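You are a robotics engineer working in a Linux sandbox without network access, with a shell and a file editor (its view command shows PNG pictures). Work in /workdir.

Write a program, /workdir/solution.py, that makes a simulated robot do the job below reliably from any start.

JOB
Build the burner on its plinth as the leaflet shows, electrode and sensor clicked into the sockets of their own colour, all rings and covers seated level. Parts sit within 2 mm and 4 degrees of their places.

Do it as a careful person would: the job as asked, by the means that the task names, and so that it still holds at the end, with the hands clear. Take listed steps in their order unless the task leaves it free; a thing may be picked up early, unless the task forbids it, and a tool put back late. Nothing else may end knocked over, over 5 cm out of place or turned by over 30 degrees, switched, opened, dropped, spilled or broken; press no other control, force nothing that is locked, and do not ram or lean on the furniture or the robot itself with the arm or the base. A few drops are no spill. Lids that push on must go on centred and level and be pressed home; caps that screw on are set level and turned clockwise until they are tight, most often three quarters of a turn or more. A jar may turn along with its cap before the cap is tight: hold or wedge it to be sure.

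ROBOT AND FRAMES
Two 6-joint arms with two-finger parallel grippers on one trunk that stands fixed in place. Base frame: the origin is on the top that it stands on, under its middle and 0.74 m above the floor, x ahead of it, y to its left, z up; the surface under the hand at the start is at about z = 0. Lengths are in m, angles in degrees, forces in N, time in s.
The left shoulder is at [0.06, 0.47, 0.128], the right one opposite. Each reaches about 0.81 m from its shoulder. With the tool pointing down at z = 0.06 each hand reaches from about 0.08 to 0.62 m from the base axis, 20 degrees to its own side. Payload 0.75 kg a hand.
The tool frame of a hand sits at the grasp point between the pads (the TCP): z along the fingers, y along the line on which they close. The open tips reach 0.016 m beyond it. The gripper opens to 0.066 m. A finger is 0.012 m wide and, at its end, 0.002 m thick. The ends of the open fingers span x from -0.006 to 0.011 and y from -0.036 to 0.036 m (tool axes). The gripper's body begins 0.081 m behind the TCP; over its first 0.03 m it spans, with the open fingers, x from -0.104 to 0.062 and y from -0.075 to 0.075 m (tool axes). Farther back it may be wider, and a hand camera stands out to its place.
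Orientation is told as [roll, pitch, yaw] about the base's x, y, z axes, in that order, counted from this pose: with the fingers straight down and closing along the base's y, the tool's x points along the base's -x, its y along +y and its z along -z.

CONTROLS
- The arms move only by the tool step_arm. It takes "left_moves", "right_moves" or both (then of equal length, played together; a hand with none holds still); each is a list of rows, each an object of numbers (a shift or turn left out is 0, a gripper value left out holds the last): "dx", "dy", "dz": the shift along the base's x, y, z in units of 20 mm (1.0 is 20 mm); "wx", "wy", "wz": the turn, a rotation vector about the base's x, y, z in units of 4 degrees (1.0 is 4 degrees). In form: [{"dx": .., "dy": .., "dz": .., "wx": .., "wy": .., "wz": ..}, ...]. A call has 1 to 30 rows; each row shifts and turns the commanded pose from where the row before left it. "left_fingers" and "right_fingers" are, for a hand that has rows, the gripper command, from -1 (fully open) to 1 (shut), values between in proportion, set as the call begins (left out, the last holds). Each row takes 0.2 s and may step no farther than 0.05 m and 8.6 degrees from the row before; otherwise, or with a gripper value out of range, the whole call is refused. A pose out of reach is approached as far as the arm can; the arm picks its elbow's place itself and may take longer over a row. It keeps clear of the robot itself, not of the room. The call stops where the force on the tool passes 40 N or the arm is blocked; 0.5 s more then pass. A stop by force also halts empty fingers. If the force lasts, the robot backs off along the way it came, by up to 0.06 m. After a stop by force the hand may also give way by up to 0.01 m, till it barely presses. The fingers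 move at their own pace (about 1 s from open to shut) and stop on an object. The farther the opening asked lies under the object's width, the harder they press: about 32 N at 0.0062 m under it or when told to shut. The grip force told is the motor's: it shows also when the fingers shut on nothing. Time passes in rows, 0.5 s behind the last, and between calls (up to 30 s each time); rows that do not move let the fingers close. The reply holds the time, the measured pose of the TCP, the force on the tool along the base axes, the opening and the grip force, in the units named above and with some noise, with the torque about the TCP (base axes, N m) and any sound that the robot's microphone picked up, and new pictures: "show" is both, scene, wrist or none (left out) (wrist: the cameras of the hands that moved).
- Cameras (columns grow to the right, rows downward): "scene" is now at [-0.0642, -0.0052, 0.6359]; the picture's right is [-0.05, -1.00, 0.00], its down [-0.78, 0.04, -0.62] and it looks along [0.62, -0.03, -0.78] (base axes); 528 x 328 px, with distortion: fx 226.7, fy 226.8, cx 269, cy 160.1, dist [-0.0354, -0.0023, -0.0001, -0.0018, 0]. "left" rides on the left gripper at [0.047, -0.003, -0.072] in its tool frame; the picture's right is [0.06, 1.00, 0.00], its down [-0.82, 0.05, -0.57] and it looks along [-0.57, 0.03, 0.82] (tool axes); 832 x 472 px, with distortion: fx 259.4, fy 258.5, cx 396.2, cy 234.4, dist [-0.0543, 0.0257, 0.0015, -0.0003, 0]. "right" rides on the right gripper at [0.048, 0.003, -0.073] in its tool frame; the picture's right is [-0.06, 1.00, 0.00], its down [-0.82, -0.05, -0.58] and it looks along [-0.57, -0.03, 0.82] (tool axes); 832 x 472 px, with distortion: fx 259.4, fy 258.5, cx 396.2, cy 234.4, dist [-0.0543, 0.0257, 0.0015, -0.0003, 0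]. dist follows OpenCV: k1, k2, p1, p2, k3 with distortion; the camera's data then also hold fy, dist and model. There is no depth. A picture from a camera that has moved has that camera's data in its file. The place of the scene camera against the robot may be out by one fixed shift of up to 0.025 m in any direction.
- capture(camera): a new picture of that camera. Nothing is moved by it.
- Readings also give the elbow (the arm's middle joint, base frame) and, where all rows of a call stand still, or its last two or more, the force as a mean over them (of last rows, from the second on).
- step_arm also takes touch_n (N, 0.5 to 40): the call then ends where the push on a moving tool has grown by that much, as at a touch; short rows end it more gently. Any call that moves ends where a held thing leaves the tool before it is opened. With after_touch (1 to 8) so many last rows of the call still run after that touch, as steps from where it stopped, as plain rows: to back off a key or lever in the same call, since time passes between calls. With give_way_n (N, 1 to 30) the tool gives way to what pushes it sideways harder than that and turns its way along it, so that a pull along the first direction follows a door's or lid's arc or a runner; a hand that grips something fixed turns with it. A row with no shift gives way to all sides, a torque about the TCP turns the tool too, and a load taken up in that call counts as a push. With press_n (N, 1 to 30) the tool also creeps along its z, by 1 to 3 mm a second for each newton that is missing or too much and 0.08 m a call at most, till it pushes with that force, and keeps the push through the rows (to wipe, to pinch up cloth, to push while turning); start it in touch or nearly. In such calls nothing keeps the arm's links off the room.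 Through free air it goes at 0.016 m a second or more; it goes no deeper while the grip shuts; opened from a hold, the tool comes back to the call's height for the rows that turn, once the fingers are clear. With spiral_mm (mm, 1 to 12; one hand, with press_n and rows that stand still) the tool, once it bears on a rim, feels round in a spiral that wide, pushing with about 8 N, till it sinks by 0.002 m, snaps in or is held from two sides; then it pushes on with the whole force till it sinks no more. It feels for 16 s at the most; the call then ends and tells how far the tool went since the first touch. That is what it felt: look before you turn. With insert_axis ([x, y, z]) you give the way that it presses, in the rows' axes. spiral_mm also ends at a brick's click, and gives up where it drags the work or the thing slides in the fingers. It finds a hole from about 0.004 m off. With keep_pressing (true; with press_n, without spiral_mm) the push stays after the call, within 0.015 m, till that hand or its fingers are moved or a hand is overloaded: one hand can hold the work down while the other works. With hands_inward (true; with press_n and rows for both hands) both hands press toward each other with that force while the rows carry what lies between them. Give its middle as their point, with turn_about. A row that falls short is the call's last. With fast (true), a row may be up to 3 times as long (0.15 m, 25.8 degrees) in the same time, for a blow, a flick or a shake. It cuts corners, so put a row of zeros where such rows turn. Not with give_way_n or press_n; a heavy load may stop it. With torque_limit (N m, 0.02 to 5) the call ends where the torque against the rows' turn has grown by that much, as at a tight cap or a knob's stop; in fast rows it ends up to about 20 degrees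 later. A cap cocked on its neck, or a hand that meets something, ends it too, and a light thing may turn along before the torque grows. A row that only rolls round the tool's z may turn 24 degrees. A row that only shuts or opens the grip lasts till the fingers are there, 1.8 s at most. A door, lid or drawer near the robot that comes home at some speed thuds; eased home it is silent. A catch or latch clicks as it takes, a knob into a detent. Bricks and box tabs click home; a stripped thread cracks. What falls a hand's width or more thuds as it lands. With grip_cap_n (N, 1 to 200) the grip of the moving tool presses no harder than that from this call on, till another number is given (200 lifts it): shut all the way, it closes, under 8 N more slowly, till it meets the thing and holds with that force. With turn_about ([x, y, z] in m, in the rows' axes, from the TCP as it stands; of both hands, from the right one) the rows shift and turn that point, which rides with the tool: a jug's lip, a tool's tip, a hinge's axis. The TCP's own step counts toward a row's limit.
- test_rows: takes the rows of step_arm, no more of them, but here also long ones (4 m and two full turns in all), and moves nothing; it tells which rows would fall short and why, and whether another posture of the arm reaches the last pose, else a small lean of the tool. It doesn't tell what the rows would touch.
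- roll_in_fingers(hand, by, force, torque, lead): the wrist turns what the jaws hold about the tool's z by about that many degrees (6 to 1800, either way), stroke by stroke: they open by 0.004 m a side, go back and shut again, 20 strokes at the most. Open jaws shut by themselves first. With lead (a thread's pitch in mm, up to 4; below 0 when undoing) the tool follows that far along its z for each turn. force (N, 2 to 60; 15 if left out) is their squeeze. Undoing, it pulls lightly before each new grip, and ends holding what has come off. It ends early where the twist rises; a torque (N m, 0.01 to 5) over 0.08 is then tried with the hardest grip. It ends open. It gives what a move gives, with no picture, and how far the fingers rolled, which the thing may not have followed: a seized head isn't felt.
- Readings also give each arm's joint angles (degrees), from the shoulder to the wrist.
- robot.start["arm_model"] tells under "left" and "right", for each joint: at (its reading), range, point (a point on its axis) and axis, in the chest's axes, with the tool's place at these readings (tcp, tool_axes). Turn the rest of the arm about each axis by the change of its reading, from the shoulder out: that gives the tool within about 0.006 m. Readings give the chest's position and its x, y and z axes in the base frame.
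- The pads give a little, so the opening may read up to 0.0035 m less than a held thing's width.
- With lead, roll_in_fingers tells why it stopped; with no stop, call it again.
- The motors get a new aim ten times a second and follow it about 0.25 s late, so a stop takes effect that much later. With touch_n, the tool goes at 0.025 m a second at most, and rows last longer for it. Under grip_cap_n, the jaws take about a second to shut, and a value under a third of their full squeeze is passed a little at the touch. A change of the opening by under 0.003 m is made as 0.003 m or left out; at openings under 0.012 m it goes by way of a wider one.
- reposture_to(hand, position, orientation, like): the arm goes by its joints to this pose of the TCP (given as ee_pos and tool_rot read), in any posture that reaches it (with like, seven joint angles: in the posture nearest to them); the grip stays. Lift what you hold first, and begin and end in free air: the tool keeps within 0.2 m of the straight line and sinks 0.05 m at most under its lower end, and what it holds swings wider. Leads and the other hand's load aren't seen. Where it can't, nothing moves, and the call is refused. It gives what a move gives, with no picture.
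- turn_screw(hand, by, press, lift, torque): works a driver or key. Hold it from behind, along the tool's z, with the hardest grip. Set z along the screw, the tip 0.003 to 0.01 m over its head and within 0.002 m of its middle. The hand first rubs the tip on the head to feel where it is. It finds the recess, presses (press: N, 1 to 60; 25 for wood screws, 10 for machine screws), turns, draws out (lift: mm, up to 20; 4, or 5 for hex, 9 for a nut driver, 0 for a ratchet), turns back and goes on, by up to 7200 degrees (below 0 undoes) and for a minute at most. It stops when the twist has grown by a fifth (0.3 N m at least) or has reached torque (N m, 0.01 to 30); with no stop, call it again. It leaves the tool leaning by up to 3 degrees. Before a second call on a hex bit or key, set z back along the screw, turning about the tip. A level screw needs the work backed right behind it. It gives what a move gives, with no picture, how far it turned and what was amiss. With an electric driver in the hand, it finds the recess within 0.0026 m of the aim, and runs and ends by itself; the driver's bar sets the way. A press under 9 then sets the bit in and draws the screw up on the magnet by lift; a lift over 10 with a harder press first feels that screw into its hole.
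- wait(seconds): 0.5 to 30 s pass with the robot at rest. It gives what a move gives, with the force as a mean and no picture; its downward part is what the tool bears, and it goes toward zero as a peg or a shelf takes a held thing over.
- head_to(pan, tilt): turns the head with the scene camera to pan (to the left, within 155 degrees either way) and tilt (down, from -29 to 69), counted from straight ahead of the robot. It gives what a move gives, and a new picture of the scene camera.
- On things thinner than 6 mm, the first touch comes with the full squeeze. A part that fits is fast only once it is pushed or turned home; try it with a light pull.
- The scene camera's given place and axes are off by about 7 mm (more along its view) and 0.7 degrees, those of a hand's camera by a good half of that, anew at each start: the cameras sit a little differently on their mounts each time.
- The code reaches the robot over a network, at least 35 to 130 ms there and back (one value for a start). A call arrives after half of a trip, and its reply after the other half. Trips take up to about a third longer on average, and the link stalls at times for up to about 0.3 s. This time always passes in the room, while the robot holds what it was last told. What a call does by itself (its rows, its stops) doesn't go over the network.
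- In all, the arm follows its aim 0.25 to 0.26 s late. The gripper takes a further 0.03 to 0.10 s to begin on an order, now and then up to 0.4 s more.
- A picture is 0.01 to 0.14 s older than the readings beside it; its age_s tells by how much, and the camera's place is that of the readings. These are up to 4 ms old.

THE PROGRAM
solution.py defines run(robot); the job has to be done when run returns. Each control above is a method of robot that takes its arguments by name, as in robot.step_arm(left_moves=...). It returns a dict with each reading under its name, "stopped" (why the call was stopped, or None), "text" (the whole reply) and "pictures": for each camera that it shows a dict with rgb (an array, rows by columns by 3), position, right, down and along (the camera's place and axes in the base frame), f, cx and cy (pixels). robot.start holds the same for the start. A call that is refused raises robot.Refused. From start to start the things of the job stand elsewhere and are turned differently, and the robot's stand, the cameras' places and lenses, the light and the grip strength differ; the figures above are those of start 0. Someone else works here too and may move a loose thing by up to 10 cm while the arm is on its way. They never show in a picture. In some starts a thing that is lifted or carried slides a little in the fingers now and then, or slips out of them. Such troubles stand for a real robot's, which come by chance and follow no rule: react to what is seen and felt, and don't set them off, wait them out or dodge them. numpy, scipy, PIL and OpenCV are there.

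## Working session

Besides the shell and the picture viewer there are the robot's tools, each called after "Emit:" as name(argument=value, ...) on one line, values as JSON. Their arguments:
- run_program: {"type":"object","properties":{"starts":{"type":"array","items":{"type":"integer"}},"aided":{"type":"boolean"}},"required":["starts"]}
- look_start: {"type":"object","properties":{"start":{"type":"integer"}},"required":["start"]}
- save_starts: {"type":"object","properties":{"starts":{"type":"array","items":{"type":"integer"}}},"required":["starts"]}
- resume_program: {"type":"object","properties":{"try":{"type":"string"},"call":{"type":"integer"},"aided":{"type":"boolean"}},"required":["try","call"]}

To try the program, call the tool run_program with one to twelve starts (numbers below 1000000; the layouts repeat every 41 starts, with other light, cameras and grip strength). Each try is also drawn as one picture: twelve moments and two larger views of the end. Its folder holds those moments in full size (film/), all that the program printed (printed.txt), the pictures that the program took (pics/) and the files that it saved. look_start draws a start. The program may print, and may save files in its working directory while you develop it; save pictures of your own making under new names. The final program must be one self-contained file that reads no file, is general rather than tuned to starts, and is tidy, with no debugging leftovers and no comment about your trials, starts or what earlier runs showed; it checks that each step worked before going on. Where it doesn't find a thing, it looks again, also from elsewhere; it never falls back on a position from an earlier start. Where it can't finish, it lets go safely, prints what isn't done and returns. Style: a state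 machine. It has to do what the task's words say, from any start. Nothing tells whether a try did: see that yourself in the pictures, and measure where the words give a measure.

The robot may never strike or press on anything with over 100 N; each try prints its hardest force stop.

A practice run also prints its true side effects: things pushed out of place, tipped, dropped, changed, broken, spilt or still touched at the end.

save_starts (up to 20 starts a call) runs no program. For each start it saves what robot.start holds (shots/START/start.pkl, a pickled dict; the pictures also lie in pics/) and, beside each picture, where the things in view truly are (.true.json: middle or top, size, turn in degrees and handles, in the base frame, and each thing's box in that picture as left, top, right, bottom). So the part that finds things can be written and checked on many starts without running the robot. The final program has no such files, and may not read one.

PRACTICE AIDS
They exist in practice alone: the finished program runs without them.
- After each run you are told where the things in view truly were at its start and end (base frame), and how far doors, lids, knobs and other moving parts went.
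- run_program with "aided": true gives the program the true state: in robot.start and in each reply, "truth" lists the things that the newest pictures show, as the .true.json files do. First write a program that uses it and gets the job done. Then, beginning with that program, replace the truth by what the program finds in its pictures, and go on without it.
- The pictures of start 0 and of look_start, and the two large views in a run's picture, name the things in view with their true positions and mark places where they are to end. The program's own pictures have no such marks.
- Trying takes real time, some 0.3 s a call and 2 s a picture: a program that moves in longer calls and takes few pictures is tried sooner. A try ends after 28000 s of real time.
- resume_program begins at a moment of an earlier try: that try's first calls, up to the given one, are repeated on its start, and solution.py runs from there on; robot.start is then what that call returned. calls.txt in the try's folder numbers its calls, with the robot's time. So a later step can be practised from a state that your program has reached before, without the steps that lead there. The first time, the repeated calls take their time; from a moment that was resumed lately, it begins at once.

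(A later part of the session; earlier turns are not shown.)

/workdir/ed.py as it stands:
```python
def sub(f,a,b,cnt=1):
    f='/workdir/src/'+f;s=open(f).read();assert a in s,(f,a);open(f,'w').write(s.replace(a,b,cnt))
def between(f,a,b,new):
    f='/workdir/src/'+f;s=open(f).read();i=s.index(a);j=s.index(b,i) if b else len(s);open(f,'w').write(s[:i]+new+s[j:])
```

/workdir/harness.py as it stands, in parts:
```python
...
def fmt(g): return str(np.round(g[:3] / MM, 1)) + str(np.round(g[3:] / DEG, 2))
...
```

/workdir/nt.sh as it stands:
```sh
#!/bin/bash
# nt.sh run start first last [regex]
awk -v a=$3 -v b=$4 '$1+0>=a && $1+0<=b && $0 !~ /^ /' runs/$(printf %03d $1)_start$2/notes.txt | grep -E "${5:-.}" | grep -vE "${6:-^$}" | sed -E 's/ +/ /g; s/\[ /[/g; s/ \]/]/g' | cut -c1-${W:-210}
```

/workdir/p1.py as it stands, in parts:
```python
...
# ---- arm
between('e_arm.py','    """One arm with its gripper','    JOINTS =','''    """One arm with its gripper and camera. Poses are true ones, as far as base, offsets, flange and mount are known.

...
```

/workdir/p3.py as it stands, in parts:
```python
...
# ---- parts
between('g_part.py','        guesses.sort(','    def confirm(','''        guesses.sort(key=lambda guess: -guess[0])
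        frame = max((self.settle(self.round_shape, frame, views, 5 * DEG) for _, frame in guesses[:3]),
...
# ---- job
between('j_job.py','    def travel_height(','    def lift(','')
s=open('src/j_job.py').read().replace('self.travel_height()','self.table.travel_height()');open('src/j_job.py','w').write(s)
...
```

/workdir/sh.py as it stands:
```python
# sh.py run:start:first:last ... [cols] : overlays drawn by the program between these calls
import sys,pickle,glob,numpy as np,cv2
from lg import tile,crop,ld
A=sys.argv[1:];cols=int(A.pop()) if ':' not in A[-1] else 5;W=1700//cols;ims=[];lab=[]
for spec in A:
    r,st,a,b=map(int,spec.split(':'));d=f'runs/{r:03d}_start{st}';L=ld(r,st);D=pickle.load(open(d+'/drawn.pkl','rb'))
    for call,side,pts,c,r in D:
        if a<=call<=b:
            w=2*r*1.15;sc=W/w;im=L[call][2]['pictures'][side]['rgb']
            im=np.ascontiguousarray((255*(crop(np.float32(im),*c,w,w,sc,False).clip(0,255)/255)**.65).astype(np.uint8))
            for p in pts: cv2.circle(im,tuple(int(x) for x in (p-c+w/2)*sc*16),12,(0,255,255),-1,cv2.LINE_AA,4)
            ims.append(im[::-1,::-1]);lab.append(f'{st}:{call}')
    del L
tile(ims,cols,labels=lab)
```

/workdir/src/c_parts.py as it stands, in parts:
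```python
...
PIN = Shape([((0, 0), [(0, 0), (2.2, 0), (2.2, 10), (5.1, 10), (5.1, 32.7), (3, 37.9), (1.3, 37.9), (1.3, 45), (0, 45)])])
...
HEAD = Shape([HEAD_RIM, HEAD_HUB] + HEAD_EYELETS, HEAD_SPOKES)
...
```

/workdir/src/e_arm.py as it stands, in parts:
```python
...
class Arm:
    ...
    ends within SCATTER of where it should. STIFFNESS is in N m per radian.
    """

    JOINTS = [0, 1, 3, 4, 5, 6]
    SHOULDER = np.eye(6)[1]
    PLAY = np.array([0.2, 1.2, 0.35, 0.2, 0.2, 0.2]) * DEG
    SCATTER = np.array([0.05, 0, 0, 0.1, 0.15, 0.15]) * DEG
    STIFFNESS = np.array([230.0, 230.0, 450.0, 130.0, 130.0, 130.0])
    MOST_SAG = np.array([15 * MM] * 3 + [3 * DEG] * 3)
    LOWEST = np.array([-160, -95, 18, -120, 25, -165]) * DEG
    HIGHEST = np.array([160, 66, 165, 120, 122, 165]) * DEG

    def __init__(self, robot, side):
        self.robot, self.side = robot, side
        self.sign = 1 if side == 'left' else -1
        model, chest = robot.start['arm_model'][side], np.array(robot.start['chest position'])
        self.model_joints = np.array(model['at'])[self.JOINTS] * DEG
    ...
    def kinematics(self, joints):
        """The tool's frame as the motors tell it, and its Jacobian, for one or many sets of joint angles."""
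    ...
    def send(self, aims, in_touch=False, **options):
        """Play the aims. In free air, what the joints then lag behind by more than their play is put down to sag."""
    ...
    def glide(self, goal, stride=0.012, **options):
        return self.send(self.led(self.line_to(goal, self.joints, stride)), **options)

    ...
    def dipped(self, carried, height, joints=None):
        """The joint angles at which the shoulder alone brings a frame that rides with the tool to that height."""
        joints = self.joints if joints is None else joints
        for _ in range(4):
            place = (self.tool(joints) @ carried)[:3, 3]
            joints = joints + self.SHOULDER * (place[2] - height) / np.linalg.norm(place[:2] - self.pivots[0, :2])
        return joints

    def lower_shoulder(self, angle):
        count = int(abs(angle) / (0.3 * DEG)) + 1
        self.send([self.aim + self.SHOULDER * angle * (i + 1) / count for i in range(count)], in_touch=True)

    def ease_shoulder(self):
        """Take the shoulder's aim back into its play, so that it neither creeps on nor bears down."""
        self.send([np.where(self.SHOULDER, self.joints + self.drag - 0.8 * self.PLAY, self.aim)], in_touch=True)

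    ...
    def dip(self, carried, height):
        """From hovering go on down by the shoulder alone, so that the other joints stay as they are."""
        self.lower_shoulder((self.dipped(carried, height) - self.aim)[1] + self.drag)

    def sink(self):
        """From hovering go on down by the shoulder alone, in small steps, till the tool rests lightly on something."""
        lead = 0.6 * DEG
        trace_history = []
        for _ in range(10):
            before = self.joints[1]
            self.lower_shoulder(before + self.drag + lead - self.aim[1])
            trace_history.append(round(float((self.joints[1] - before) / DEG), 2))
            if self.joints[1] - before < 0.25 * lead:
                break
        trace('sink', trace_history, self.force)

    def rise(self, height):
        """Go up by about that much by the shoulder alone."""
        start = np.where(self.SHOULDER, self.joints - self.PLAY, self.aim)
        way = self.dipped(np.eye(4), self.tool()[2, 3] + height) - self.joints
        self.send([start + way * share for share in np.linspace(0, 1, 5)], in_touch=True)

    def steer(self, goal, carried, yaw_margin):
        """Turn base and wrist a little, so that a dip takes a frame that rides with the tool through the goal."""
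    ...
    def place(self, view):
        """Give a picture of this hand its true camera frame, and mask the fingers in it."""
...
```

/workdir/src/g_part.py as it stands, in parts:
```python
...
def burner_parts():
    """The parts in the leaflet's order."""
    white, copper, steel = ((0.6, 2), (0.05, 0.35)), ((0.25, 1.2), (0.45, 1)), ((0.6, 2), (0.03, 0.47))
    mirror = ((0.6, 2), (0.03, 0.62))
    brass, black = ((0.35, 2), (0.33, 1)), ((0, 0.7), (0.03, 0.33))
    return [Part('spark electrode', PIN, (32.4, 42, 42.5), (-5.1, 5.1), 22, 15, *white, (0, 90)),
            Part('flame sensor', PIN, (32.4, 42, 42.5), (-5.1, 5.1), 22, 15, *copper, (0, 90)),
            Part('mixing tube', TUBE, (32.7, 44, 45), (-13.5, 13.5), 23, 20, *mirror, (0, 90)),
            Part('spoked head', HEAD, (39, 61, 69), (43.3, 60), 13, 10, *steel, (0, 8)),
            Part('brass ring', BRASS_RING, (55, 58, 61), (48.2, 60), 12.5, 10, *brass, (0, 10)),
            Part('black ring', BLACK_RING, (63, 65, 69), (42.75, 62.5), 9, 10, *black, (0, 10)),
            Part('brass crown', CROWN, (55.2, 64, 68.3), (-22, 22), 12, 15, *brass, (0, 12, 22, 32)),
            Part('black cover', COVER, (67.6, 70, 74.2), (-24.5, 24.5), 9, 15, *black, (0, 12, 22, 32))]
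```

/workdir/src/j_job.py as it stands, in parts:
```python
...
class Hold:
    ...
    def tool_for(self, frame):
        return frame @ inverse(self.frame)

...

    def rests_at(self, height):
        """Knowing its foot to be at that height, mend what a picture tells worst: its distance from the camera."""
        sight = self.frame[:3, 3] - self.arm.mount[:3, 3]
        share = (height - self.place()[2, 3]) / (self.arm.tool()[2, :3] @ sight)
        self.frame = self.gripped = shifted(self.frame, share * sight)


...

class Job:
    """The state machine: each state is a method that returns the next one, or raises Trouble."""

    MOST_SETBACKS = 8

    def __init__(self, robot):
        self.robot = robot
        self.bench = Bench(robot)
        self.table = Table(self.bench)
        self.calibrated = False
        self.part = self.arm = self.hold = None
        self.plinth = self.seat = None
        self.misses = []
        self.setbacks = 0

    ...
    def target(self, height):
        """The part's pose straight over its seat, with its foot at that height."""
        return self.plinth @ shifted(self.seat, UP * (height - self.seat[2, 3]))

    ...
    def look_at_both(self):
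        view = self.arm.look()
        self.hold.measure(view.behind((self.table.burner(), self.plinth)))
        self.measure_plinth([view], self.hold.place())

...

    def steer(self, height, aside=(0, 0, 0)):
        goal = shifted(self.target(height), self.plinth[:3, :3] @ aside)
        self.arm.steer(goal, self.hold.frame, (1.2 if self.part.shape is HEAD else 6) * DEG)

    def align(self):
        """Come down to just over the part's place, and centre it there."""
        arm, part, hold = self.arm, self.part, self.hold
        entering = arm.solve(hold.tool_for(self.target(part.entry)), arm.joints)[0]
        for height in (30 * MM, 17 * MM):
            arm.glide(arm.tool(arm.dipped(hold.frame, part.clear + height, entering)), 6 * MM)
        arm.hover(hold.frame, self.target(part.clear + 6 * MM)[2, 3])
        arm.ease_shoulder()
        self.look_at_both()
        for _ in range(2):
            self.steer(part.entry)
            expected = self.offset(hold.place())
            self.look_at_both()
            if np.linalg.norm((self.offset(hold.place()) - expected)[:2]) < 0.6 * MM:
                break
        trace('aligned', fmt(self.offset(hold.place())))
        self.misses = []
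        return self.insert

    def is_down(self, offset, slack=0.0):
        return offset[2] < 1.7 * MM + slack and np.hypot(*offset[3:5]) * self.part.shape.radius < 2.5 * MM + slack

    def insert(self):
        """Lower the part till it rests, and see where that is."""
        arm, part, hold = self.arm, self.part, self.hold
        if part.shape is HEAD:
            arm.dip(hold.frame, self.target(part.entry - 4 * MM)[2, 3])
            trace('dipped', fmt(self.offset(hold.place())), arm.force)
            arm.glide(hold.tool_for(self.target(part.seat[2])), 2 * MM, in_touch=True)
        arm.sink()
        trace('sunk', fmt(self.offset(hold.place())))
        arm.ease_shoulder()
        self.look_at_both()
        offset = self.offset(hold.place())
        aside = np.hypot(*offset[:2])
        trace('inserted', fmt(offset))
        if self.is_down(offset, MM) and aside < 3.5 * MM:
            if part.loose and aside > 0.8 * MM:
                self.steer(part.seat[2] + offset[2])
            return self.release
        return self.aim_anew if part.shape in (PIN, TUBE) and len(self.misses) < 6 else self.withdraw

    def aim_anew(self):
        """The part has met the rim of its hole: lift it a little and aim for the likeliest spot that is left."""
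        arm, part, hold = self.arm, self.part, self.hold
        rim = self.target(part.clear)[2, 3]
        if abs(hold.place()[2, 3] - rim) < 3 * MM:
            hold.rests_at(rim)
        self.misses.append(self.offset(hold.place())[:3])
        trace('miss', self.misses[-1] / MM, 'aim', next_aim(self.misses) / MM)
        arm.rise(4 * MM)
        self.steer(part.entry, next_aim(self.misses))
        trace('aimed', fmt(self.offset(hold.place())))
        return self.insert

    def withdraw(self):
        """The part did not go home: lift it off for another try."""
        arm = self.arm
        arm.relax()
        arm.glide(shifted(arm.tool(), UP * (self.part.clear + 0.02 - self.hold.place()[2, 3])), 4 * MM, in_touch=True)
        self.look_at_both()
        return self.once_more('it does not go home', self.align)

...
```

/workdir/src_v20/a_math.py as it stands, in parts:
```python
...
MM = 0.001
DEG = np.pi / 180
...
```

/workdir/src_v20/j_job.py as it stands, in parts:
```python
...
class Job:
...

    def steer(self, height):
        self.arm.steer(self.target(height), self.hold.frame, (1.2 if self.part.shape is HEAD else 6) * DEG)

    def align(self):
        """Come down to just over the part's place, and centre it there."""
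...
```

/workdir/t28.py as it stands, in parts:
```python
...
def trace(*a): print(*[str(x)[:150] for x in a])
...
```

```bash
cd /workdir && python3 - <<'E'
from ed import *
between('e_arm.py','    def sink(self):','    def rise(','''    def sink(self, carried, height):
        """Dip to that height in steps that bear down only lightly, till there or held up; tells how far it went."""
        start = self.joints
        trace_history = []
        for _ in range(6):
            before, way = self.joints, (self.dipped(carried, height) - self.joints)[1]
            self.lower_shoulder(before[1] + self.drag + min(way, self.BEARING) - self.aim[1])
            trace_history.append(round(float((self.joints - before)[1] / DEG), 2))
            if way < self.BEARING or (self.joints - before)[1] < 0.2 * self.BEARING:
                break
        trace('sink', trace_history, self.force)

    def stir(self):
        """While the shoulder bears down, lead the tool round a spiral with the wrist; tells whether it then sank."""
        start, wrist = self.joints, [3, 4]
        across = np.linalg.inv(self.kinematics(start)[1][:2, wrist])
        for index in range(1, 16):
            radius, angle = min(1 + 0.15 * index, 2.6) * MM * (index < 15), index * 65 * DEG
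            aim, goal = self.aim.copy(), start[wrist] + across @ (radius * np.cos(angle), radius * np.sin(angle))
            aim[wrist] = goal + self.PLAY[wrist] * np.sign(goal - self.joints[wrist])
            self.send([aim], in_touch=True)
            if (self.joints - start)[1] > 0.4 * self.BEARING:
                trace('stir', index, round(float((self.joints - start)[1] / DEG), 2))
                return True
        trace('stir failed', round(float((self.joints - start)[1] / DEG), 2))
        return False

'''.replace("; tells how far it went","").replace("        start = self.joints\n        trace_history","        trace_history"))
sub('e_arm.py','''    MOST_SAG''','''    BEARING = 0.9 * DEG
    MOST_SAG''')
between('j_job.py','    def rests_at(','class Job:','\n')
sub('j_job.py','''        self.misses = []
''','',2)
between('j_job.py','    def steer(self, height, aside','    def align(','''    def steer(self, height):
        self.arm.steer(self.target(height), self.hold.frame, (1.2 if self.part.shape is HEAD else 6) * DEG)

''')
between('j_job.py','    def is_down(','    def withdraw(','''    def insert(self):
        """Lower the part onto its seat, stirring it where it hangs on the way."""
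        arm, part, hold = self.arm, self.part, self.hold
        home = self.target(part.seat[2] - 3 * MM)
        if part.shape is HEAD:
            arm.dip(hold.frame, self.target(part.entry - 4 * MM)[2, 3])
            trace('dipped', fmt(self.offset(hold.place())), arm.force)
            arm.glide(hold.tool_for(self.target(part.seat[2])), 2 * MM, in_touch=True)
        for _ in range(3):
            arm.sink(hold.frame, home[2, 3])
            trace('sunk', fmt(self.offset(hold.place())))
            if self.offset(hold.place())[2] < (3.5 if part.shape is PIN else 2.2) * MM:
                return self.release if part.shape is PIN else self.centre
            if not arm.stir():
                break
        return self.withdraw if part.shape is PIN else self.centre

    def is_down(self, offset, slack=0.0):
        return offset[2] < 1.7 * MM + slack and np.hypot(*offset[3:5]) * self.part.shape.radius < 2.5 * MM + slack

    def centre(self):
        """See that the part is down, and centre it within its play."""
        self.arm.ease_shoulder()
        self.look_at_both()
        offset = self.offset(self.hold.place())
        trace('in', fmt(offset))
        if not self.is_down(offset, MM):
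            return self.withdraw
        if self.part.loose and np.hypot(*offset[:2]) > 0.8 * MM:
            self.steer(self.part.seat[2] + offset[2])
        return self.release

''')
sub('g_part.py','(32.4, 42, 42.5)','(32.4, 40.5, 42.5)',2)
sub('g_part.py','(32.7, 44, 45)','(32.7, 42.5, 45)')
E
python3 build.py dev ex13.py; for s in 0 9 30 39; do W=130 ./nt.sh 21 $s 0 2000 '== click|pressed|heard|grip 0 |reach|verify' | awk '/== click/{p=1} /== verify/{p=0} p' | head -24; done
```

```text
1744 lines
121 198.4 == click spark electrode
124 203.0 reach [0.4 0.4 0.6][-0.09 -0.26 -0.25]
131 208.7 heard ['heard: snap']
131 208.7 grip 0 0.0014
321 426.0 == click flame sensor
324 431.2 reach [0.2 1.3 0.9][0.25 -0.3 0.1]
332 437.8 grip 0 0.007
333 438.8 pressed [0.1 0.3 -4.9][0.14 0.29 -0.11] [-4.8 -10.8 4.5]
334 439.7 pressed [-0.1 -0.1 -4.7][0. 0.37 -0.11] [-6.5 -11.8 4.9]
335 440.9 heard ['heard: snap']
335 440.9 pressed [0.4 0.6 -5.6][0.24 0.24 -0.12] [2.3 2.7 15.]
119 200.3 == click spark electrode
123 205.8 reach [0.5 0.9 1.6][0.2 -0.1 -0.06]
125 207.6 grip 0 0.0013
126 208.7 pressed [0.4 0.9 -2.1][0.3 -0.18 0.05] [-2.9 -3.9 5.5]
127 209.7 pressed [0.4 0.9 -2.2][0.3 -0.18 0.05] [0.4 0.2 11.4]
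128 210.7 pressed [0.4 0.9 -2.2][0.3 -0.19 -0.2] [4.5 9.7 15.5]
129 211.7 heard ['heard: snap']
129 211.7 pressed [-0.1 0.6 -3.][0.24 -0.14 -0.19] [2.4 4.2 17.9]
195 292.7 == click flame sensor
198 297.9 reach [1.1 -0.2 1.1][-0.01 -0.22 -0.15]
206 304.5 grip 0 0.0071
207 305.5 pressed [-0.6 0.3 -4.7][0.18 0.37 -0.14] [-7.2 -13. 4.5]
208 306.6 pressed [-0.5 0.3 -4.4][0.22 0.35 -0.14] [-5.7 -10.4 7.9]
209 307.6 pressed [-0.1 1. -4.7][0.39 0.24 -0.15] [3.7 5.9 16.]
210 308.6 heard ['heard: snap']
210 308.6 pressed [0.3 0.5 -5.3][0.29 0.17 -0.2] [1. -0.9 17.1]
211 304.9 == click spark electrode
214 309.6 reach [0.8 0.4 -0.9][-0.09 -0.23 -0.16]
218 313.1 grip 0 0.0013
219 314.1 pressed [-0.1 -0.2 -0.3][0.2 0.06 0.16] [8.4 15.4 9.7]
220 315.1 pressed [-0.1 -0.3 -0.3][0.22 0.05 0.16] [3.3 6.8 10.]
221 316.1 pressed [-0.1 -0.3 -0.4][0.21 0.01 0.17] [6.4 12.2 15.1]
222 317.1 pressed [-0.4 -1.1 -0.4][-0.04 0.12 0.17] [1.6 3.7 13.5]
223 318.1 heard ['heard: snap']
223 318.1 pressed [-0.4 -0.7 -1.5][-0.04 0.08 0.19] [-3.8 -5.1 11.1]
277 387.2 == click flame sensor
280 392.2 reach [1.4 1.9 2.3][0.53 -0.36 -0.22]
283 396.3 reach [-0.5 -1.3 -0.2][-0.17 -0.01 -0.06]
287 399.7 grip 0 0.0016
288 400.7 pressed [0.5 0.9 -1.5][-0.04 0.14 0.05] [9.4 13.4 15.7]
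289 401.9 pressed [0.4 0.9 -1.4][-0.05 0.08 0.06] [-4.3 -6.1 10.1]
290 402.9 pressed [0.5 0.9 -1.4][-0.06 0.09 0.06] [-7.9 -12.2 8.2]
291 403.9 heard ['heard: snap']
291 403.9 pressed [-0.2 0.3 -2.4][-0.18 0.17 0.08] [-8.2 -10.3 10.8]
132 217.7 == click spark electrode
136 223.0 reach [-0. 1.5 1.3][0.25 -0.18 0.17]
138 224.8 grip 0 0.0012
139 225.8 pressed [-0.1 0.6 -0.7][0.39 -0.04 -0.19] [-1.1 -1.3 2.4]
140 226.8 pressed [-0.2 0.5 -0.8][0.56 -0.03 -0.2] [-2.4 -4.8 2.7]
141 227.8 pressed [-0.2 0.5 -0.9][0.69 -0.05 -0.22] [8.1 15.8 14.9]
142 228.8 pressed [-0.3 0.1 -0.8][0.6 0.01 -0.27] [-7.8 -15.4 3.9]
143 229.8 heard ['heard: snap']
143 229.8 pressed [-0.1 -0.2 -1.7][0.57 -0.01 -0.28] [6.9 10.7 17.]
239 341.1 == click flame sensor
243 347.1 reach [0.9 1.3 -0.5][0.13 -0.19 0.03]
245 348.9 grip 0 0.0059
246 349.9 pressed [-0.2 0.1 -2.7][0.22 -0.06 -0.01] [4.4 6.1 11.6]
247 350.9 pressed [-0.4 -0.2 -2.5][0.11 0.01 -0.01] [-7.5 -13.2 5.9]
248 352.0 pressed [0. 0.3 -2.9][0.28 -0.1 -0.01] [7.6 12.2 19.4]
249 353.0 heard ['heard: snap']
249 353.0 pressed [-0.3 -0.3 -3.6][0.17 0.03 -0.08] [-5.2 -9.4 12.4]
```

Emit:
run_program(starts=[0,26,30,39,5,7,8,10])

```text
start 0: the program ran to its end; ended at 420 s after 282 calls; force stops 0; side effects: none; picture: runs/022_start0/film.png
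truly, at the start (base frame, m): burner plinth middle [0.336, -0.032, 0.023], turned 89.0 degrees; mixing tube middle [0.157, 0.085, 0.017], turned 160.0 degrees; spoked burner head middle [0.471, 0.287, 0.023], turned -162.0 degrees; brass flame ring middle [0.305, 0.312, 0.019], turned 165.0 degrees; black cover ring middle [0.411, -0.289, 0.019], turned -169.0 degrees; small brass crown middle [0.374, -0.48, 0.01], turned -22.0 degrees; small black cover middle [0.25, -0.24, 0.02], turned -90.0 degrees; spark electrode middle [0.435, -0.385, 0.036], turned -90.0 degrees; flame sensor middle [0.375, -0.385, 0.036], turned -90.0 degrees; burner leaflet middle [0.605, -0.02, 0.133], turned -90.0 degrees; burner ring board middle [0.34, 0.26, 0.006], turned -90.0 degrees; burner parts board middle [0.34, -0.3, 0.012], turned -90.0 degrees; teal t-shirt middle [0.246, -0.648, 0.022], its own corners (two of the hem, then the upper outer ends) [[0.269, -0.698, 0.003], [0.24, -0.644, 0.002], [0.307, -0.615, 0.001], [0.131, -0.692, 0.001]], the middle of its top edge [0.21, -0.603, 0.002], 22% lying open
truly, at the end (base frame, m): burner plinth middle [0.398, -0.047, 0.023], turned 91.0 degrees; mixing tube middle [0.397, -0.047, 0.05], turned -99.0 degrees; spoked burner head middle [0.471, 0.287, 0.023], turned -162.0 degrees; brass flame ring middle [0.305, 0.312, 0.019], turned 165.0 degrees; black cover ring middle [0.411, -0.289, 0.019], turned -169.0 degrees; small brass crown middle [0.374, -0.48, 0.01], turned -22.0 degrees; small black cover middle [0.25, -0.24, 0.02], turned -90.0 degrees; spark electrode middle [0.398, -0.08, 0.056], turned -66.0 degrees; flame sensor middle [0.365, -0.048, 0.056], turned -47.0 degrees; burner parts board middle [0.34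, -0.3, 0.012], turned -90.0 degrees; burner ring board middle [0.34, 0.26, 0.006], turned -90.0 degrees; teal t-shirt middle [0.246, -0.648, 0.022], its own corners (two of the hem, then the upper outer ends) [[0.269, -0.698, 0.003], [0.24, -0.644, 0.002], [0.307, -0.615, 0.001], [0.131, -0.692, 0.001]], the middle of its top edge [0.21, -0.603, 0.002], 22% lying open
setting up: the left arm could not be trued on the plinth
Not done: spoked head, brass ring, black ring, brass crown, black cover

start 26: the program ran to its end; ended at 373 s after 267 calls; force stops 0; side effects: none; picture: runs/022_start26/film.png
truly, at the start (base frame, m): burner plinth middle [0.305, -0.005, 0.023], turned -87.0 degrees; mixing tube middle [0.157, 0.1, 0.017], turned -107.0 degrees; spoked burner head middle [0.449, 0.309, 0.023], turned -4.0 degrees; brass flame ring middle [0.271, 0.371, 0.019], turned -35.0 degrees; black cover ring middle [0.312, -0.237, 0.019], turned 66.0 degrees; small brass crown middle [0.287, -0.387, 0.022], turned 141.0 degrees; small black cover middle [0.173, -0.216, 0.01], turned 16.0 degrees; spark electrode middle [0.435, -0.385, 0.036], turned -90.0 degrees; flame sensor middle [0.375, -0.385, 0.036], turned -90.0 degrees; burner parts board middle [0.34, -0.3, 0.012], turned -90.0 degrees; burner leaflet middle [0.613, -0.058, 0.133], turned -88.0 degrees; burner ring board middle [0.34, 0.26, 0.006], turned -90.0 degrees; teal t-shirt middle [0.245, -0.648, 0.022], its own corners (two of the hem, then the upper outer ends) [[0.268, -0.699, 0.003], [0.239, -0.644, 0.002], [0.307, -0.616, 0.001], [0.13, -0.692, 0.001]], the middle of its top edge [0.21, -0.603, 0.002], 22% lying open
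truly, at the end (base frame, m): burner plinth middle [0.305, -0.005, 0.023], turned -87.0 degrees; mixing tube middle [0.305, -0.005, 0.05], turned -84.0 degrees; spoked burner head middle [0.449, 0.309, 0.023], turned -4.0 degrees; brass flame ring middle [0.271, 0.371, 0.019], turned -35.0 degrees; black cover ring middle [0.312, -0.237, 0.019], turned 66.0 degrees; small brass crown middle [0.287, -0.387, 0.022], turned 141.0 degrees; small black cover middle [0.173, -0.216, 0.01], turned 16.0 degrees; spark electrode middle [0.303, 0.027, 0.056], turned -44.0 degrees; flame sensor middle [0.337, -0.004, 0.056], turned -62.0 degrees; burner parts board middle [0.34, -0.3, 0.012], turned -90.0 degrees; burner ring board middle [0.34, 0.26, 0.006], turned -90.0 degrees; teal t-shirt middle [0.245, -0.648, 0.022], its own corners (two of the hem, then the upper outer ends) [[0.268, -0.699, 0.003], [0.239, -0.644, 0.002], [0.307, -0.616, 0.001], [0.13, -0.692, 0.001]], the middle of its top edge [0.21, -0.603, 0.002], 22% lying open
Not done: spoked head, brass ring, black ring, brass crown, black cover

start 30: the program ran to its end; ended at 372 s after 254 calls; force stops 0; side effects: none; picture: runs/022_start30/film.png
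truly, at the start (base frame, m): burner plinth middle [0.3, -0.02, 0.023], turned -90.0 degrees; mixing tube middle [0.148, -0.03, 0.017], turned 108.0 degrees; spoked burner head middle [0.22, 0.185, 0.023], turned 166.0 degrees; brass flame ring middle [0.279, 0.402, 0.019], turned -41.0 degrees; black cover ring middle [0.356, -0.267, 0.019], turned 171.0 degrees; small brass crown middle [0.254, -0.441, 0.022], turned 11.0 degrees; small black cover middle [0.158, -0.271, 0.01], turned -15.0 degrees; spark electrode middle [0.426, -0.405, 0.036], turned -91.0 degrees; flame sensor middle [0.366, -0.404, 0.036], turned -91.0 degrees; burner parts board middle [0.333, -0.318, 0.012], turned -91.0 degrees; burner ring board middle [0.333, 0.257, 0.006], turned -90.0 degrees; teal t-shirt middle [0.245, -0.648, 0.022], its own corners (two of the hem, then the upper outer ends) [[0.268, -0.699, 0.003], [0.239, -0.644, 0.002], [0.307, -0.616, 0.001], [0.13, -0.692, 0.001]], the middle of its top edge [0.21, -0.603, 0.002], 22% lying open
truly, at the end (base frame, m): burner plinth middle [0.3, -0.02, 0.023], turned -90.0 degrees; mixing tube middle [0.3, -0.02, 0.05], turned 43.0 degrees; spoked burner head middle [0.22, 0.185, 0.023], turned 166.0 degrees; brass flame ring middle [0.279, 0.402, 0.019], turned -41.0 degrees; black cover ring middle [0.356, -0.267, 0.019], turned 171.0 degrees; small brass crown middle [0.254, -0.441, 0.022], turned 11.0 degrees; small black cover middle [0.158, -0.271, 0.01], turned -15.0 degrees; spark electrode middle [0.3, 0.012, 0.056], turned -29.0 degrees; flame sensor middle [0.332, -0.02, 0.056], turned -50.0 degrees; burner parts board middle [0.333, -0.318, 0.012], turned -91.0 degrees; burner ring board middle [0.333,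 0.257, 0.006], turned -90.0 degrees; teal t-shirt middle [0.245, -0.648, 0.022], its own corners (two of the hem, then the upper outer ends) [[0.268, -0.699, 0.003], [0.239, -0.644, 0.002], [0.307, -0.616, 0.001], [0.13, -0.692, 0.001]], the middle of its top edge [0.21, -0.603, 0.002], 22% lying open
Not done: spoked head, brass ring, black ring, brass crown, black cover

start 39: the program ran to its end; ended at 1267 s after 690 calls; force stops 0; side effects: none; picture: runs/022_start39/film.png
truly, at the start (base frame, m): burner plinth middle [0.306, -0.021, 0.023], turned -91.0 degrees; mixing tube middle [0.157, 0.05, 0.017], turned 11.0 degrees; spoked burner head middle [0.4, 0.225, 0.023], turned -45.0 degrees; brass flame ring middle [0.297, 0.401, 0.019], turned 165.0 degrees; black cover ring middle [0.428, -0.279, 0.019], turned -91.0 degrees; small brass crown middle [0.249, -0.33, 0.022], turned -44.0 degrees; small black cover middle [0.171, -0.223, 0.01], turned -63.0 degrees; spark electrode middle [0.435, -0.385, 0.036], turned -90.0 degrees; flame sensor middle [0.375, -0.385, 0.036], turned -90.0 degrees; burner parts board middle [0.34, -0.3, 0.012], turned -90.0 degrees; burner leaflet middle [0.605, -0.02, 0.133], turned -90.0 degrees; burner ring board middle [0.325, 0.279, 0.006], turned -85.0 degrees; teal t-shirt middle [0.245, -0.648, 0.022], its own corners (two of the hem, then the upper outer ends) [[0.268, -0.699, 0.003], [0.239, -0.644, 0.002], [0.307, -0.616, 0.001], [0.13, -0.692, 0.001]], the middle of its top edge [0.21, -0.603, 0.002], 22% lying open
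truly, at the end (base frame, m): burner plinth middle [0.4, 0.006, 0.023], turned -94.0 degrees; mixing tube middle [0.157, 0.05, 0.017], turned 11.0 degrees; spoked burner head middle [0.4, 0.225, 0.023], turned -45.0 degrees; brass flame ring middle [0.297, 0.401, 0.019], turned 165.0 degrees; black cover ring middle [0.428, -0.279, 0.019], turned -91.0 degrees; small brass crown middle [0.249, -0.33, 0.022], turned -44.0 degrees; small black cover middle [0.171, -0.223, 0.01], turned -63.0 degrees; spark electrode middle [0.402, 0.039, 0.056], turned -71.0 degrees; flame sensor middle [0.432, 0.004, 0.057], turned 28.0 degrees; burner parts board middle [0.34, -0.3, 0.012], turned -90.0 degrees; burner ring board middle [0.325, 0.279, 0.006], turned -85.0 degrees; teal t-shirt middle [0.245, -0.648, 0.022], its own corners (two of the hem, then the upper outer ends) [[0.268, -0.699, 0.003], [0.239, -0.644, 0.002], [0.307, -0.616, 0.001], [0.13, -0.692, 0.001]], the middle of its top edge [0.21, -0.603, 0.002], 22% lying open
setting up: the left arm could not be trued on the plinth
spark electrode: the fingers do not get round it
flame sensor: the fingers do not get round it
flame sensor: the fingers do not get round it
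flame sensor: the fingers do not get round it
flame sensor: the fingers do not get round it
flame sensor: the fingers do not get round it
flame sensor: the fingers do not get round it
flame sensor: the fingers do not get round it
flame sensor: the fingers do not get round it
flame sensor: the fingers do not get round it
Not done: flame sensor, mixing tube, spoked head, brass ring, black ring, brass crown, black cover

start 5: the program ran to its end; ended at 375 s after 247 calls; force stops 0; side effects: none; picture: runs/022_start5/film.png
truly, at the start (base frame, m): burner plinth middle [0.3, -0.02, 0.023], turned -90.0 degrees; mixing tube middle [0.173, 0.07, 0.017], turned -178.0 degrees; spoked burner head middle [0.47, 0.296, 0.023], turned 84.0 degrees; brass flame ring middle [0.294, 0.387, 0.019], turned 119.0 degrees; black cover ring middle [0.416, -0.292, 0.019], turned 93.0 degrees; small brass crown middle [0.3, -0.361, 0.022], turned 38.0 degrees; small black cover middle [0.191, -0.226, 0.02], turned 134.0 degrees; spark electrode middle [0.435, -0.385, 0.036], turned -90.0 degrees; flame sensor middle [0.375, -0.385, 0.036], turned -90.0 degrees; burner leaflet middle [0.605, -0.02, 0.133], turned -90.0 degrees; burner parts board middle [0.34, -0.3, 0.012], turned -90.0 degrees; burner ring board middle [0.33, 0.28, 0.006], turned -89.0 degrees
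truly, at the end (base frame, m): burner plinth middle [0.3, -0.02, 0.023], turned -90.0 degrees; mixing tube middle [0.3, -0.02, 0.05], turned 87.0 degrees; spoked burner head middle [0.47, 0.296, 0.023], turned 84.0 degrees; brass flame ring middle [0.294, 0.387, 0.019], turned 119.0 degrees; black cover ring middle [0.416, -0.292, 0.019], turned 93.0 degrees; small brass crown middle [0.3, -0.361, 0.022], turned 38.0 degrees; small black cover middle [0.191, -0.226, 0.02], turned 134.0 degrees; spark electrode middle [0.3, 0.013, 0.056], turned -44.0 degrees; flame sensor middle [0.332, -0.02, 0.056], turned -50.0 degrees; burner parts board middle [0.34, -0.3, 0.012], turned -90.0 degrees; burner ring board middle [0.33, 0.28, 0.006], turned -89.0 degrees; teal t-shirt middle [0.246, -0.648, 0.022], its own corners (two of the hem, then the upper outer ends) [[0.269, -0.698, 0.003], [0.24, -0.644, 0.002], [0.307, -0.615, 0.001], [0.131, -0.692, 0.001]], the middle of its top edge [0.21, -0.603, 0.002], 22% lying open
Not done: spoked head, brass ring, black ring, brass crown, black cover

start 7: the program ran to its end; ended at 363 s after 252 calls; force stops 0; side effects: none; picture: runs/022_start7/film.png
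truly, at the start (base frame, m): burner plinth middle [0.3, -0.02, 0.023], turned -90.0 degrees; mixing tube middle [0.15, 0.17, 0.017], turned -3.0 degrees; spoked burner head middle [0.322, 0.233, 0.023], turned 108.0 degrees; brass flame ring middle [0.267, 0.408, 0.019], turned -131.0 degrees; black cover ring middle [0.403, -0.266, 0.019], turned -170.0 degrees; small brass crown middle [0.432, -0.484, 0.01], turned 84.0 degrees; small black cover middle [0.159, -0.216, 0.008], turned -156.0 degrees; spark electrode middle [0.435, -0.385, 0.036], turned -90.0 degrees; flame sensor middle [0.375, -0.385, 0.036], turned -90.0 degrees; burner ring board middle [0.321, 0.265, 0.006], turned -92.0 degrees; burner parts board middle [0.34, -0.3, 0.012], turned -90.0 degrees; burner leaflet middle [0.615, -0.067, 0.133], turned -91.0 degrees
truly, at the end (base frame, m): burner plinth middle [0.3, -0.02, 0.023], turned -90.0 degrees; mixing tube middle [0.3, -0.02, 0.05], turned 12.0 degrees; spoked burner head middle [0.322, 0.233, 0.023], turned 108.0 degrees; brass flame ring middle [0.267, 0.408, 0.019], turned -131.0 degrees; black cover ring middle [0.403, -0.266, 0.019], turned -170.0 degrees; small brass crown middle [0.432, -0.484, 0.01], turned 84.0 degrees; small black cover middle [0.159, -0.216, 0.008], turned -156.0 degrees; spark electrode middle [0.3, 0.013, 0.056], turned -2.0 degrees; flame sensor middle [0.333, -0.02, 0.056], turned -87.0 degrees; burner parts board middle [0.34, -0.3, 0.012], turned -90.0 degrees; burner ring board middle [0.321, 0.265, 0.006], turned -92.0 degrees; teal t-shirt middle [0.246, -0.648, 0.022], its own corners (two of the hem, then the upper outer ends) [[0.269, -0.698, 0.003], [0.24, -0.644, 0.002], [0.307, -0.615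, 0.001], [0.131, -0.692, 0.001]], the middle of its top edge [0.21, -0.603, 0.002], 22% lying open
Not done: spoked head, brass ring, black ring, brass crown, black cover

start 8: the program ran to its end; ended at 692 s after 399 calls; force stops 0; side effects: none; picture: runs/022_start8/film.png
truly, at the start (base frame, m): burner plinth middle [0.346, -0.026, 0.023], turned 171.0 degrees; mixing tube middle [0.151, -0.056, 0.017], turned 65.0 degrees; spoked burner head middle [0.41, 0.2, 0.023], turned -50.0 degrees; brass flame ring middle [0.364, 0.39, 0.019], turned -31.0 degrees; black cover ring middle [0.401, -0.265, 0.019], turned 2.0 degrees; small brass crown middle [0.294, -0.44, 0.022], turned -9.0 degrees; small black cover middle [0.253, -0.263, 0.02], turned 136.0 degrees; spark electrode middle [0.435, -0.385, 0.036], turned -90.0 degrees; flame sensor middle [0.375, -0.385, 0.036], turned -90.0 degrees; burner leaflet middle [0.611, -0.014, 0.133], turned -90.0 degrees; burner ring board middle [0.34, 0.26, 0.006], turned -90.0 degrees; burner parts board middle [0.34, -0.3, 0.012], turned -90.0 degrees; teal t-shirt middle [0.246, -0.648, 0.022], its own corners (two of the hem, then the upper outer ends) [[0.269, -0.698, 0.003], [0.24, -0.644, 0.002], [0.307, -0.615, 0.001], [0.131, -0.692, 0.001]], the middle of its top edge [0.21, -0.603, 0.002], 22% lying open
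truly, at the end (base frame, m): burner plinth middle [0.346, -0.026, 0.023], turned 171.0 degrees; mixing tube middle [0.346, -0.026, 0.05], turned -24.0 degrees; spoked burner head middle [0.41, 0.2, 0.023], turned -50.0 degrees; brass flame ring middle [0.364, 0.39, 0.019], turned -31.0 degrees; black cover ring middle [0.401, -0.265, 0.019], turned 2.0 degrees; small brass crown middle [0.294, -0.44, 0.022], turned -9.0 degrees; small black cover middle [0.253, -0.263, 0.02], turned 136.0 degrees; spark electrode middle [0.378, -0.031, 0.056], turned -55.0 degrees; flame sensor middle [0.341, -0.058, 0.056], turned -44.0 degrees; burner parts board middle [0.34, -0.3, 0.012], turned -90.0 degrees; burner ring board middle [0.34, 0.26, 0.006], turned -90.0 degrees; teal t-shirt middle [0.246, -0.648, 0.022], its own corners (two of the hem, then the upper outer ends) [[0.269, -0.698, 0.003], [0.24, -0.644, 0.002], [0.307, -0.615, 0.001], [0.131, -0.692, 0.001]], the middle of its top edge [0.21, -0.603, 0.002], 22% lying open
spark electrode: it was moved
spark electrode: it was moved
spark electrode: it is not where it was seen
spark electrode: it was moved
Not done: spoked head, brass ring, black ring, brass crown, black cover

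start 10: the program ran to its end; ended at 366 s after 257 calls; force stops 0; side effects: none; picture: runs/022_start10/film.png
truly, at the start (base frame, m): burner plinth middle [0.34, -0.022, 0.023], turned 171.0 degrees; mixing tube middle [0.249, 0.148, 0.029], turned 171.0 degrees; spoked burner head middle [0.41, 0.2, 0.023], turned -50.0 degrees; brass flame ring middle [0.3, 0.325, 0.019], turned -90.0 degrees; black cover ring middle [0.405, -0.24, 0.019], turned -90.0 degrees; small brass crown middle [0.272, -0.348, 0.022], turned 73.0 degrees; small black cover middle [0.207, -0.23, 0.02], turned 164.0 degrees; spark electrode middle [0.435, -0.385, 0.036], turned -90.0 degrees; flame sensor middle [0.375, -0.385, 0.036], turned -90.0 degrees; burner ring board middle [0.34, 0.26, 0.006], turned -90.0 degrees; burner leaflet middle [0.618, -0.034, 0.133], turned -90.0 degrees; burner parts board middle [0.34, -0.3, 0.012], turned -90.0 degrees
truly, at the end (base frame, m): burner plinth middle [0.34, -0.022, 0.023], turned 171.0 degrees; mixing tube middle [0.34, -0.022, 0.05], turned 166.0 degrees; spoked burner head middle [0.41, 0.2, 0.023], turned -50.0 degrees; brass flame ring middle [0.3, 0.325, 0.019], turned -90.0 degrees; black cover ring middle [0.405, -0.24, 0.019], turned -90.0 degrees; small brass crown middle [0.272, -0.348, 0.022], turned 73.0 degrees; small black cover middle [0.207, -0.23, 0.02], turned 164.0 degrees; spark electrode middle [0.372, -0.028, 0.056], turned -57.0 degrees; flame sensor middle [0.335, -0.054, 0.056], turned -84.0 degrees; burner parts board middle [0.34, -0.3, 0.012], turned -90.0 degrees; burner ring board middle [0.34, 0.26, 0.006], turned -90.0 degrees; teal t-shirt middle [0.245, -0.648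, 0.022], its own corners (two of the hem, then the upper outer ends) [[0.268, -0.699, 0.003], [0.239, -0.644, 0.002], [0.307, -0.616, 0.001], [0.13, -0.692, 0.001]], the middle of its top edge [0.21, -0.603, 0.002], 22% lying open
Not done: spoked head, brass ring, black ring, brass crown, black cover
```

```bash
cd /workdir; for s in 0 26 30 39 5 7 8 10; do echo "--- $s"; W=100 ./nt.sh 22 $s 0 2000 'sink|sunk|stir| in \[' | sed -E 's/^[0-9]+ [0-9.]+ //; s/sink (\[[^]]*\]).*/\1/; s/\]\[.*/]/' | tr '\n' ' '; echo; done; W=150 ./nt.sh 22 39 0 2000 'reach|SETB|== click|swing|hover' | awk '/== click/{p=1} p' | head -40
```

```text
--- 0
[0.85, 0.93, 0.13] sunk [0.5 -0.4 0.1] [0.61, 0.6, 0.25] sunk [0.3 -0.1 1.1] [0.79, 0.05] sunk [-1.6 -1.7 8.9] stir 2 0.84 [0.02] sunk [-1. -1. -0.9] in [-0. 0.2 -0.4] 
--- 26
[0.99, 0.1] sunk [-0.4 0.3 6.9] stir 1 0.7 [0.0] sunk [-0.8 0.2 0.2] [0.72, 0.08] sunk [0.7 -1.2 8.8] stir 7 0.4 [0.05] sunk [-3.5 2.4 6.6] stir 1 0.56 [-0.01] sunk [-4.8 3.1 1.1] [0.48, 0.7, 0.39] sunk [0.1 0.2 0.3] in [-0.4 -0.2 0.2] 
--- 30
[0.6, 0.0] sunk [-2.5 1. 10.3] stir 4 0.83 [0.06] sunk [-2.2 0.8 3.] [0.8, 0.81, 0.1] sunk [0.1 -0.2 -0.4] [0.87, 0.7, 0.68] sunk [-0.8 0.6 -0.7] in [-0.6 0.9 -0.7] 
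--- 39
[0.54, 0.2, -0.03] sunk [-0.2 1. 7.8] stir 2 0.55 [0.01] sunk [-1.7 0.9 0.7] [0.66, 0.31, 0.0] sunk [-0.6 -2.4 9.4] stir 6 0.36 [0.19] sunk [-2. 0.6 2.4] [0.78, 0.28, 0.18] sunk [0.5 0.8 6.3] stir 11 0.47 [0.01] sunk [0.4 1.1 0.1] 
--- 5
[0.75, 0.84, 0.04] sunk [0.3 0.1 0.5] [0.64, 0.66, 0.39] sunk [0. -0.1 0.1] [0.84, 0.38, 0.54, 0.51] sunk [-0.3 0.3 0.1] in [0. 0.2 0.1] 
--- 7
[0.61, 0.0] sunk [0.8 -1.6 8.9] stir 2 0.38 [0.71, 0.09] sunk [-1.3 0.4 -0.] [0.85, 0.62, 0.05] sunk [-0.2 0.6 0.8] [0.99, 0.9, 0.08] sunk [0.3 0.3 -0.4] in [0.1 0.1 -0.3] 
--- 8
[0.66, 0.65, 0.33] sunk [0.5 0. 0.8] [0.83, 0.65, 0.12] sunk [-0.1 -1. 1.] [0.83, 0.83, 0.12] sunk [0.3 0.3 -0.] in [0.6 0.5 0.2] 
--- 10
[0.48, 0.0] sunk [-0.6 1.9 10.] stir 3 0.45 [0.02] sunk [-1.8 -2.3 8.3] stir 1 0.66 [0.03] sunk [-1.8 -3.9 2.] [0.63, 0.67, 0.15] sunk [0.3 0.7 1.2] [0.71, 0.58, 0.56] sunk [-0.3 0.1 0.2] in [0.1 -0.4 0.] 
142 252.5 == click spark electrode
143 256.5 swing right [24.5 35.9 32.][1.52 -0.7 0.03] q [56. 58. 20. -1. 105. 56.]
145 261.5 hover 0.9 0 drag 1.2
145 261.5 reach [19.4 27. -0.9][-1.24 0.77 0.1]
147 265.9 hover -15.2 0 drag 1.2
147 265.9 reach [21.2 30.4 15.2][1. -0.55 0.08]
149 270.9 hover -3.4 0 drag 1.2
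149 270.9 reach [19.5 29.2 3.4][-0.21 0.24 -0.11]
151 275.9 hover -1.0 0 drag 1.2
151 275.9 reach [18.8 28.5 1.][-0.67 0.41 -0.04]
152 277.9 SETBACK the fingers do not get round it
154 283.8 swing right [0.3 -0.5 -19.9][-1.71 1.25 -0.18] q [14. -33. 115. 1. 99. 15.]
156 286.8 swing left [0.3 -0.2 6.8][-0.87 -0.11 -0.02] q [56. -2. 88. 11. 99. 57.]
159 289.9 swing left [1. 0.6 -6.8][1.05 0.76 0.14] q [41. -29. 110. 6. 100. 42.]
162 292.8 swing left [0.5 0.2 4.9][-0.13 -1.01 -0.18] q [27. -10. 97. 3. 94. 27.]
165 295.3 swing left [0.3 0.4 -0.5][0.21 0.21 -0.03] q [29. -15. 101. -5. 79. 29.]
167 298.3 swing left [0.9 -1.9 -5.4][0.52 1.24 -0.04] q [14. -34. 118. 3. 94. 14.]
169 301.2 swing right [0. -1.2 7.5][0.93 -0.78 -0.12] q [56. -1. 87. 8. 102. 57.]
172 304.4 swing right [0.1 1.4 -3.5][-0.39 0.38 0.27] q [41. -28. 111. 3. 103. 43.]
175 307.3 swing right [-0.8 0.2 6.2][0.39 -1.16 0.26] q [27. -9. 96. -0. 97. 28.]
178 309.8 swing right [-0. -0.4 -0.8][-0.38 0.13 0.05] q [29. -14. 101. -8. 82. 30.]
180 342.5 swing right [1. -0.3 -4.][-0.43 1.04 -0.19] q [16. -34. 118. -1. 97. 16.]
182 346.6 swing left [3.7 -1.8 13.6][-1.41 -0.78 0.26] q [61. 34. 61. -17. 80. 12.]
185 349.9 swing left [-0.4 2.1 3.6][0.04 -0.32 -0.06] q [41. 34. 60. 22. 81. -12.]
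186 350.7 == click spark electrode
187 352.7 swing left [1.5 0.7 8.3][-0.51 -0.73 -0.02] q [51. 45. 41. 3. 94. 6.]
189 354.9 hover -0.3 0 drag -1.15
189 354.9 reach [0.5 0.8 0.3][0.2 -0.02 0.14]
208 373.0 swing left [-0. 1.7 -1.][0.22 0.26 0.25] q [61. 34. 60. -17. 80. 11.]
211 376.2 swing left [0.7 0.1 1.6][0.09 0.06 -0.18] q [41. 33. 61. 22. 80. -12.]
213 382.1 swing left [1.8 -0.9 -16.4][1.72 1.42 0.09] q [13. -34. 116. 4. 96. 13.]
215 384.6 swing right [2.8 1.3 4.9][-0.17 -0.86 0.05] q [-2. -4. 121. 21. 65. -27.]
218 388.2 swing right [1.9 0.7 4.6][0.37 -0.55 0.06] q [32. -4. 121. -23. 65. 27.]
221 393.6 swing right [1.5 0.5 0.3][0.02 -0.06 0.19] q [27. -9. 123. -20. 59. 74.]
226 400.2 hover -0.4 0 drag 0.84
226 400.2 reach [1.4 -0.1 0.4][0.52 -0.54 0.13]
232 410.4 swing right [-0.5 -1.8 11.8][0.88 -0.88 -0.63] q [51. 44. 45. 0. 77. -3.]
240 419.5 hover 3.7 4 drag 1.69
270 449.8 swing right [0.4 2.3 0.6][0.32 -0.39 0.6] q [43. 50. 32. 18. 95. -6.]
273 452.9 swing right [-0.1 -0.1 -0.7][0.25 0.2 -0.56] q [61. 50. 31. -20. 95. 6.]
```

```bash
cd /workdir && W=170 ./nt.sh 22 8 40 260 'inspect|last look|SETB|search spark|plans|fixtures'; python3 sh.py 22:8:70:90 6
```

```text
69 117.6 fixtures 3 0.4 [0.405 -0.386 -0.001]
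69 117.6 search spark electrode 0.53 (array([0.343, -0.042, 0.035]), 90)
69 117.6 plans [(31.3, 'right', 50, 24), (31.7, 'right', 50, 24), (32.1, 'right', 45, 24), (32.2, 'right', 55, 24)]
69 117.6 == inspect spark electrode
75 154.8 inspect 0.31 [0.68 0.23] [9.974 -4.188 -2.539] [0.368 -0.029 0.033] 90.9
75 154.8 plans [(38.5, 'right', 60, 24), (38.7, 'right', 60, 24), (39.9, 'left', 60, 24), (41.1, 'left', 60, 24)]
81 172.5 last look 0.27 0.18 [1.49 0.15] [0.9 -0. -3.7][-0.01 0. 0.1]
81 172.5 SETBACK it was moved
109 210.7 fixtures 3 0.38 [0.406 -0.387 -0.002]
109 210.7 search spark electrode 0.34 (array([0.436, -0.387, 0.033]), 0)
109 210.7 plans [(1.0, 'right', 6, 24), (1.1, 'right', 6, 24), (1.1, 'right', 6, 24), (1.2, 'right', 12, 24)]
109 210.7 == inspect spark electrode
115 248.1 inspect 0.4 [1.28 0.27] [-0.419 1.143 1.189] [0.436 -0.386 0.012] 0.7
115 248.1 plans [(1.1, 'right', 6, 24), (1.1, 'right', 6, 24), (1.1, 'right', 6, 24), (1.2, 'right', 12, 24)]
120 255.3 last look 0.43 0.16 [2.03 0.27] [0.9 0.3 -1.6][0.17 -0.16 0.]
120 255.3 SETBACK it was moved
147 287.2 fixtures 3 0.39 [0.406 -0.386 -0.002]
147 287.2 search spark electrode 0.37 (array([0.351, -0.035, 0.044]), 88)
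147 287.2 plans [(23.7, 'right', 60, 24), (24.2, 'right', 55, 24), (24.2, 'left', 55, 24), (24.3, 'left', 50, 24)]
147 287.2 == inspect spark electrode
153 324.7 inspect 0.23 [1.16 0.15] [-1.573 2.377 3.02] [0.328 -0.027 0.046] 86.7
153 324.7 SETBACK it is not where it was seen
180 358.7 fixtures 3 0.39 [0.406 -0.387 -0.002]
180 358.7 search spark electrode 0.34 (array([0.435, -0.387, 0.033]), 1)
180 358.7 plans [(1.1, 'right', 6, 24), (1.1, 'right', 6, 24), (1.2, 'right', 6, 24), (1.2, 'right', 12, 24)]
180 358.7 == inspect spark electrode
186 396.2 inspect 0.43 [1.27 0.28] [0.573 0.776 1.533] [0.435 -0.386 0.012] 0.2
186 396.2 plans [(1.0, 'right', 6, 24), (1.1, 'right', 6, 24), (1.1, 'right', 6, 24), (1.2, 'right', 12, 24)]
191 403.5 last look 0.43 0.13 [2.03 0.27] [0.7 0.1 -1.2][0.28 -0.63 0.]
191 403.5 SETBACK it was moved
218 435.4 fixtures 3 0.41 [0.406 -0.387 -0.003]
218 435.4 search spark electrode 0.34 (array([0.436, -0.387, 0.033]), 0)
218 435.4 plans [(1.0, 'right', 6, 24), (1.1, 'right', 6, 24), (1.1, 'right', 6, 24), (1.2, 'right', 12, 24)]
218 435.4 == inspect spark electrode
224 472.6 inspect 0.45 [1.28 0.27] [-0.384 1.05 1.406] [0.436 -0.386 0.012] 0.3
224 472.6 plans [(1.1, 'right', 6, 24), (1.1, 'right', 6, 24), (1.1, 'right', 6, 24), (1.2, 'right', 12, 24)]
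229 479.9 last look 0.44 0.25 [2. 0.27] [0.5 0. 0.3][-0.32 -0.56 -0.]
```

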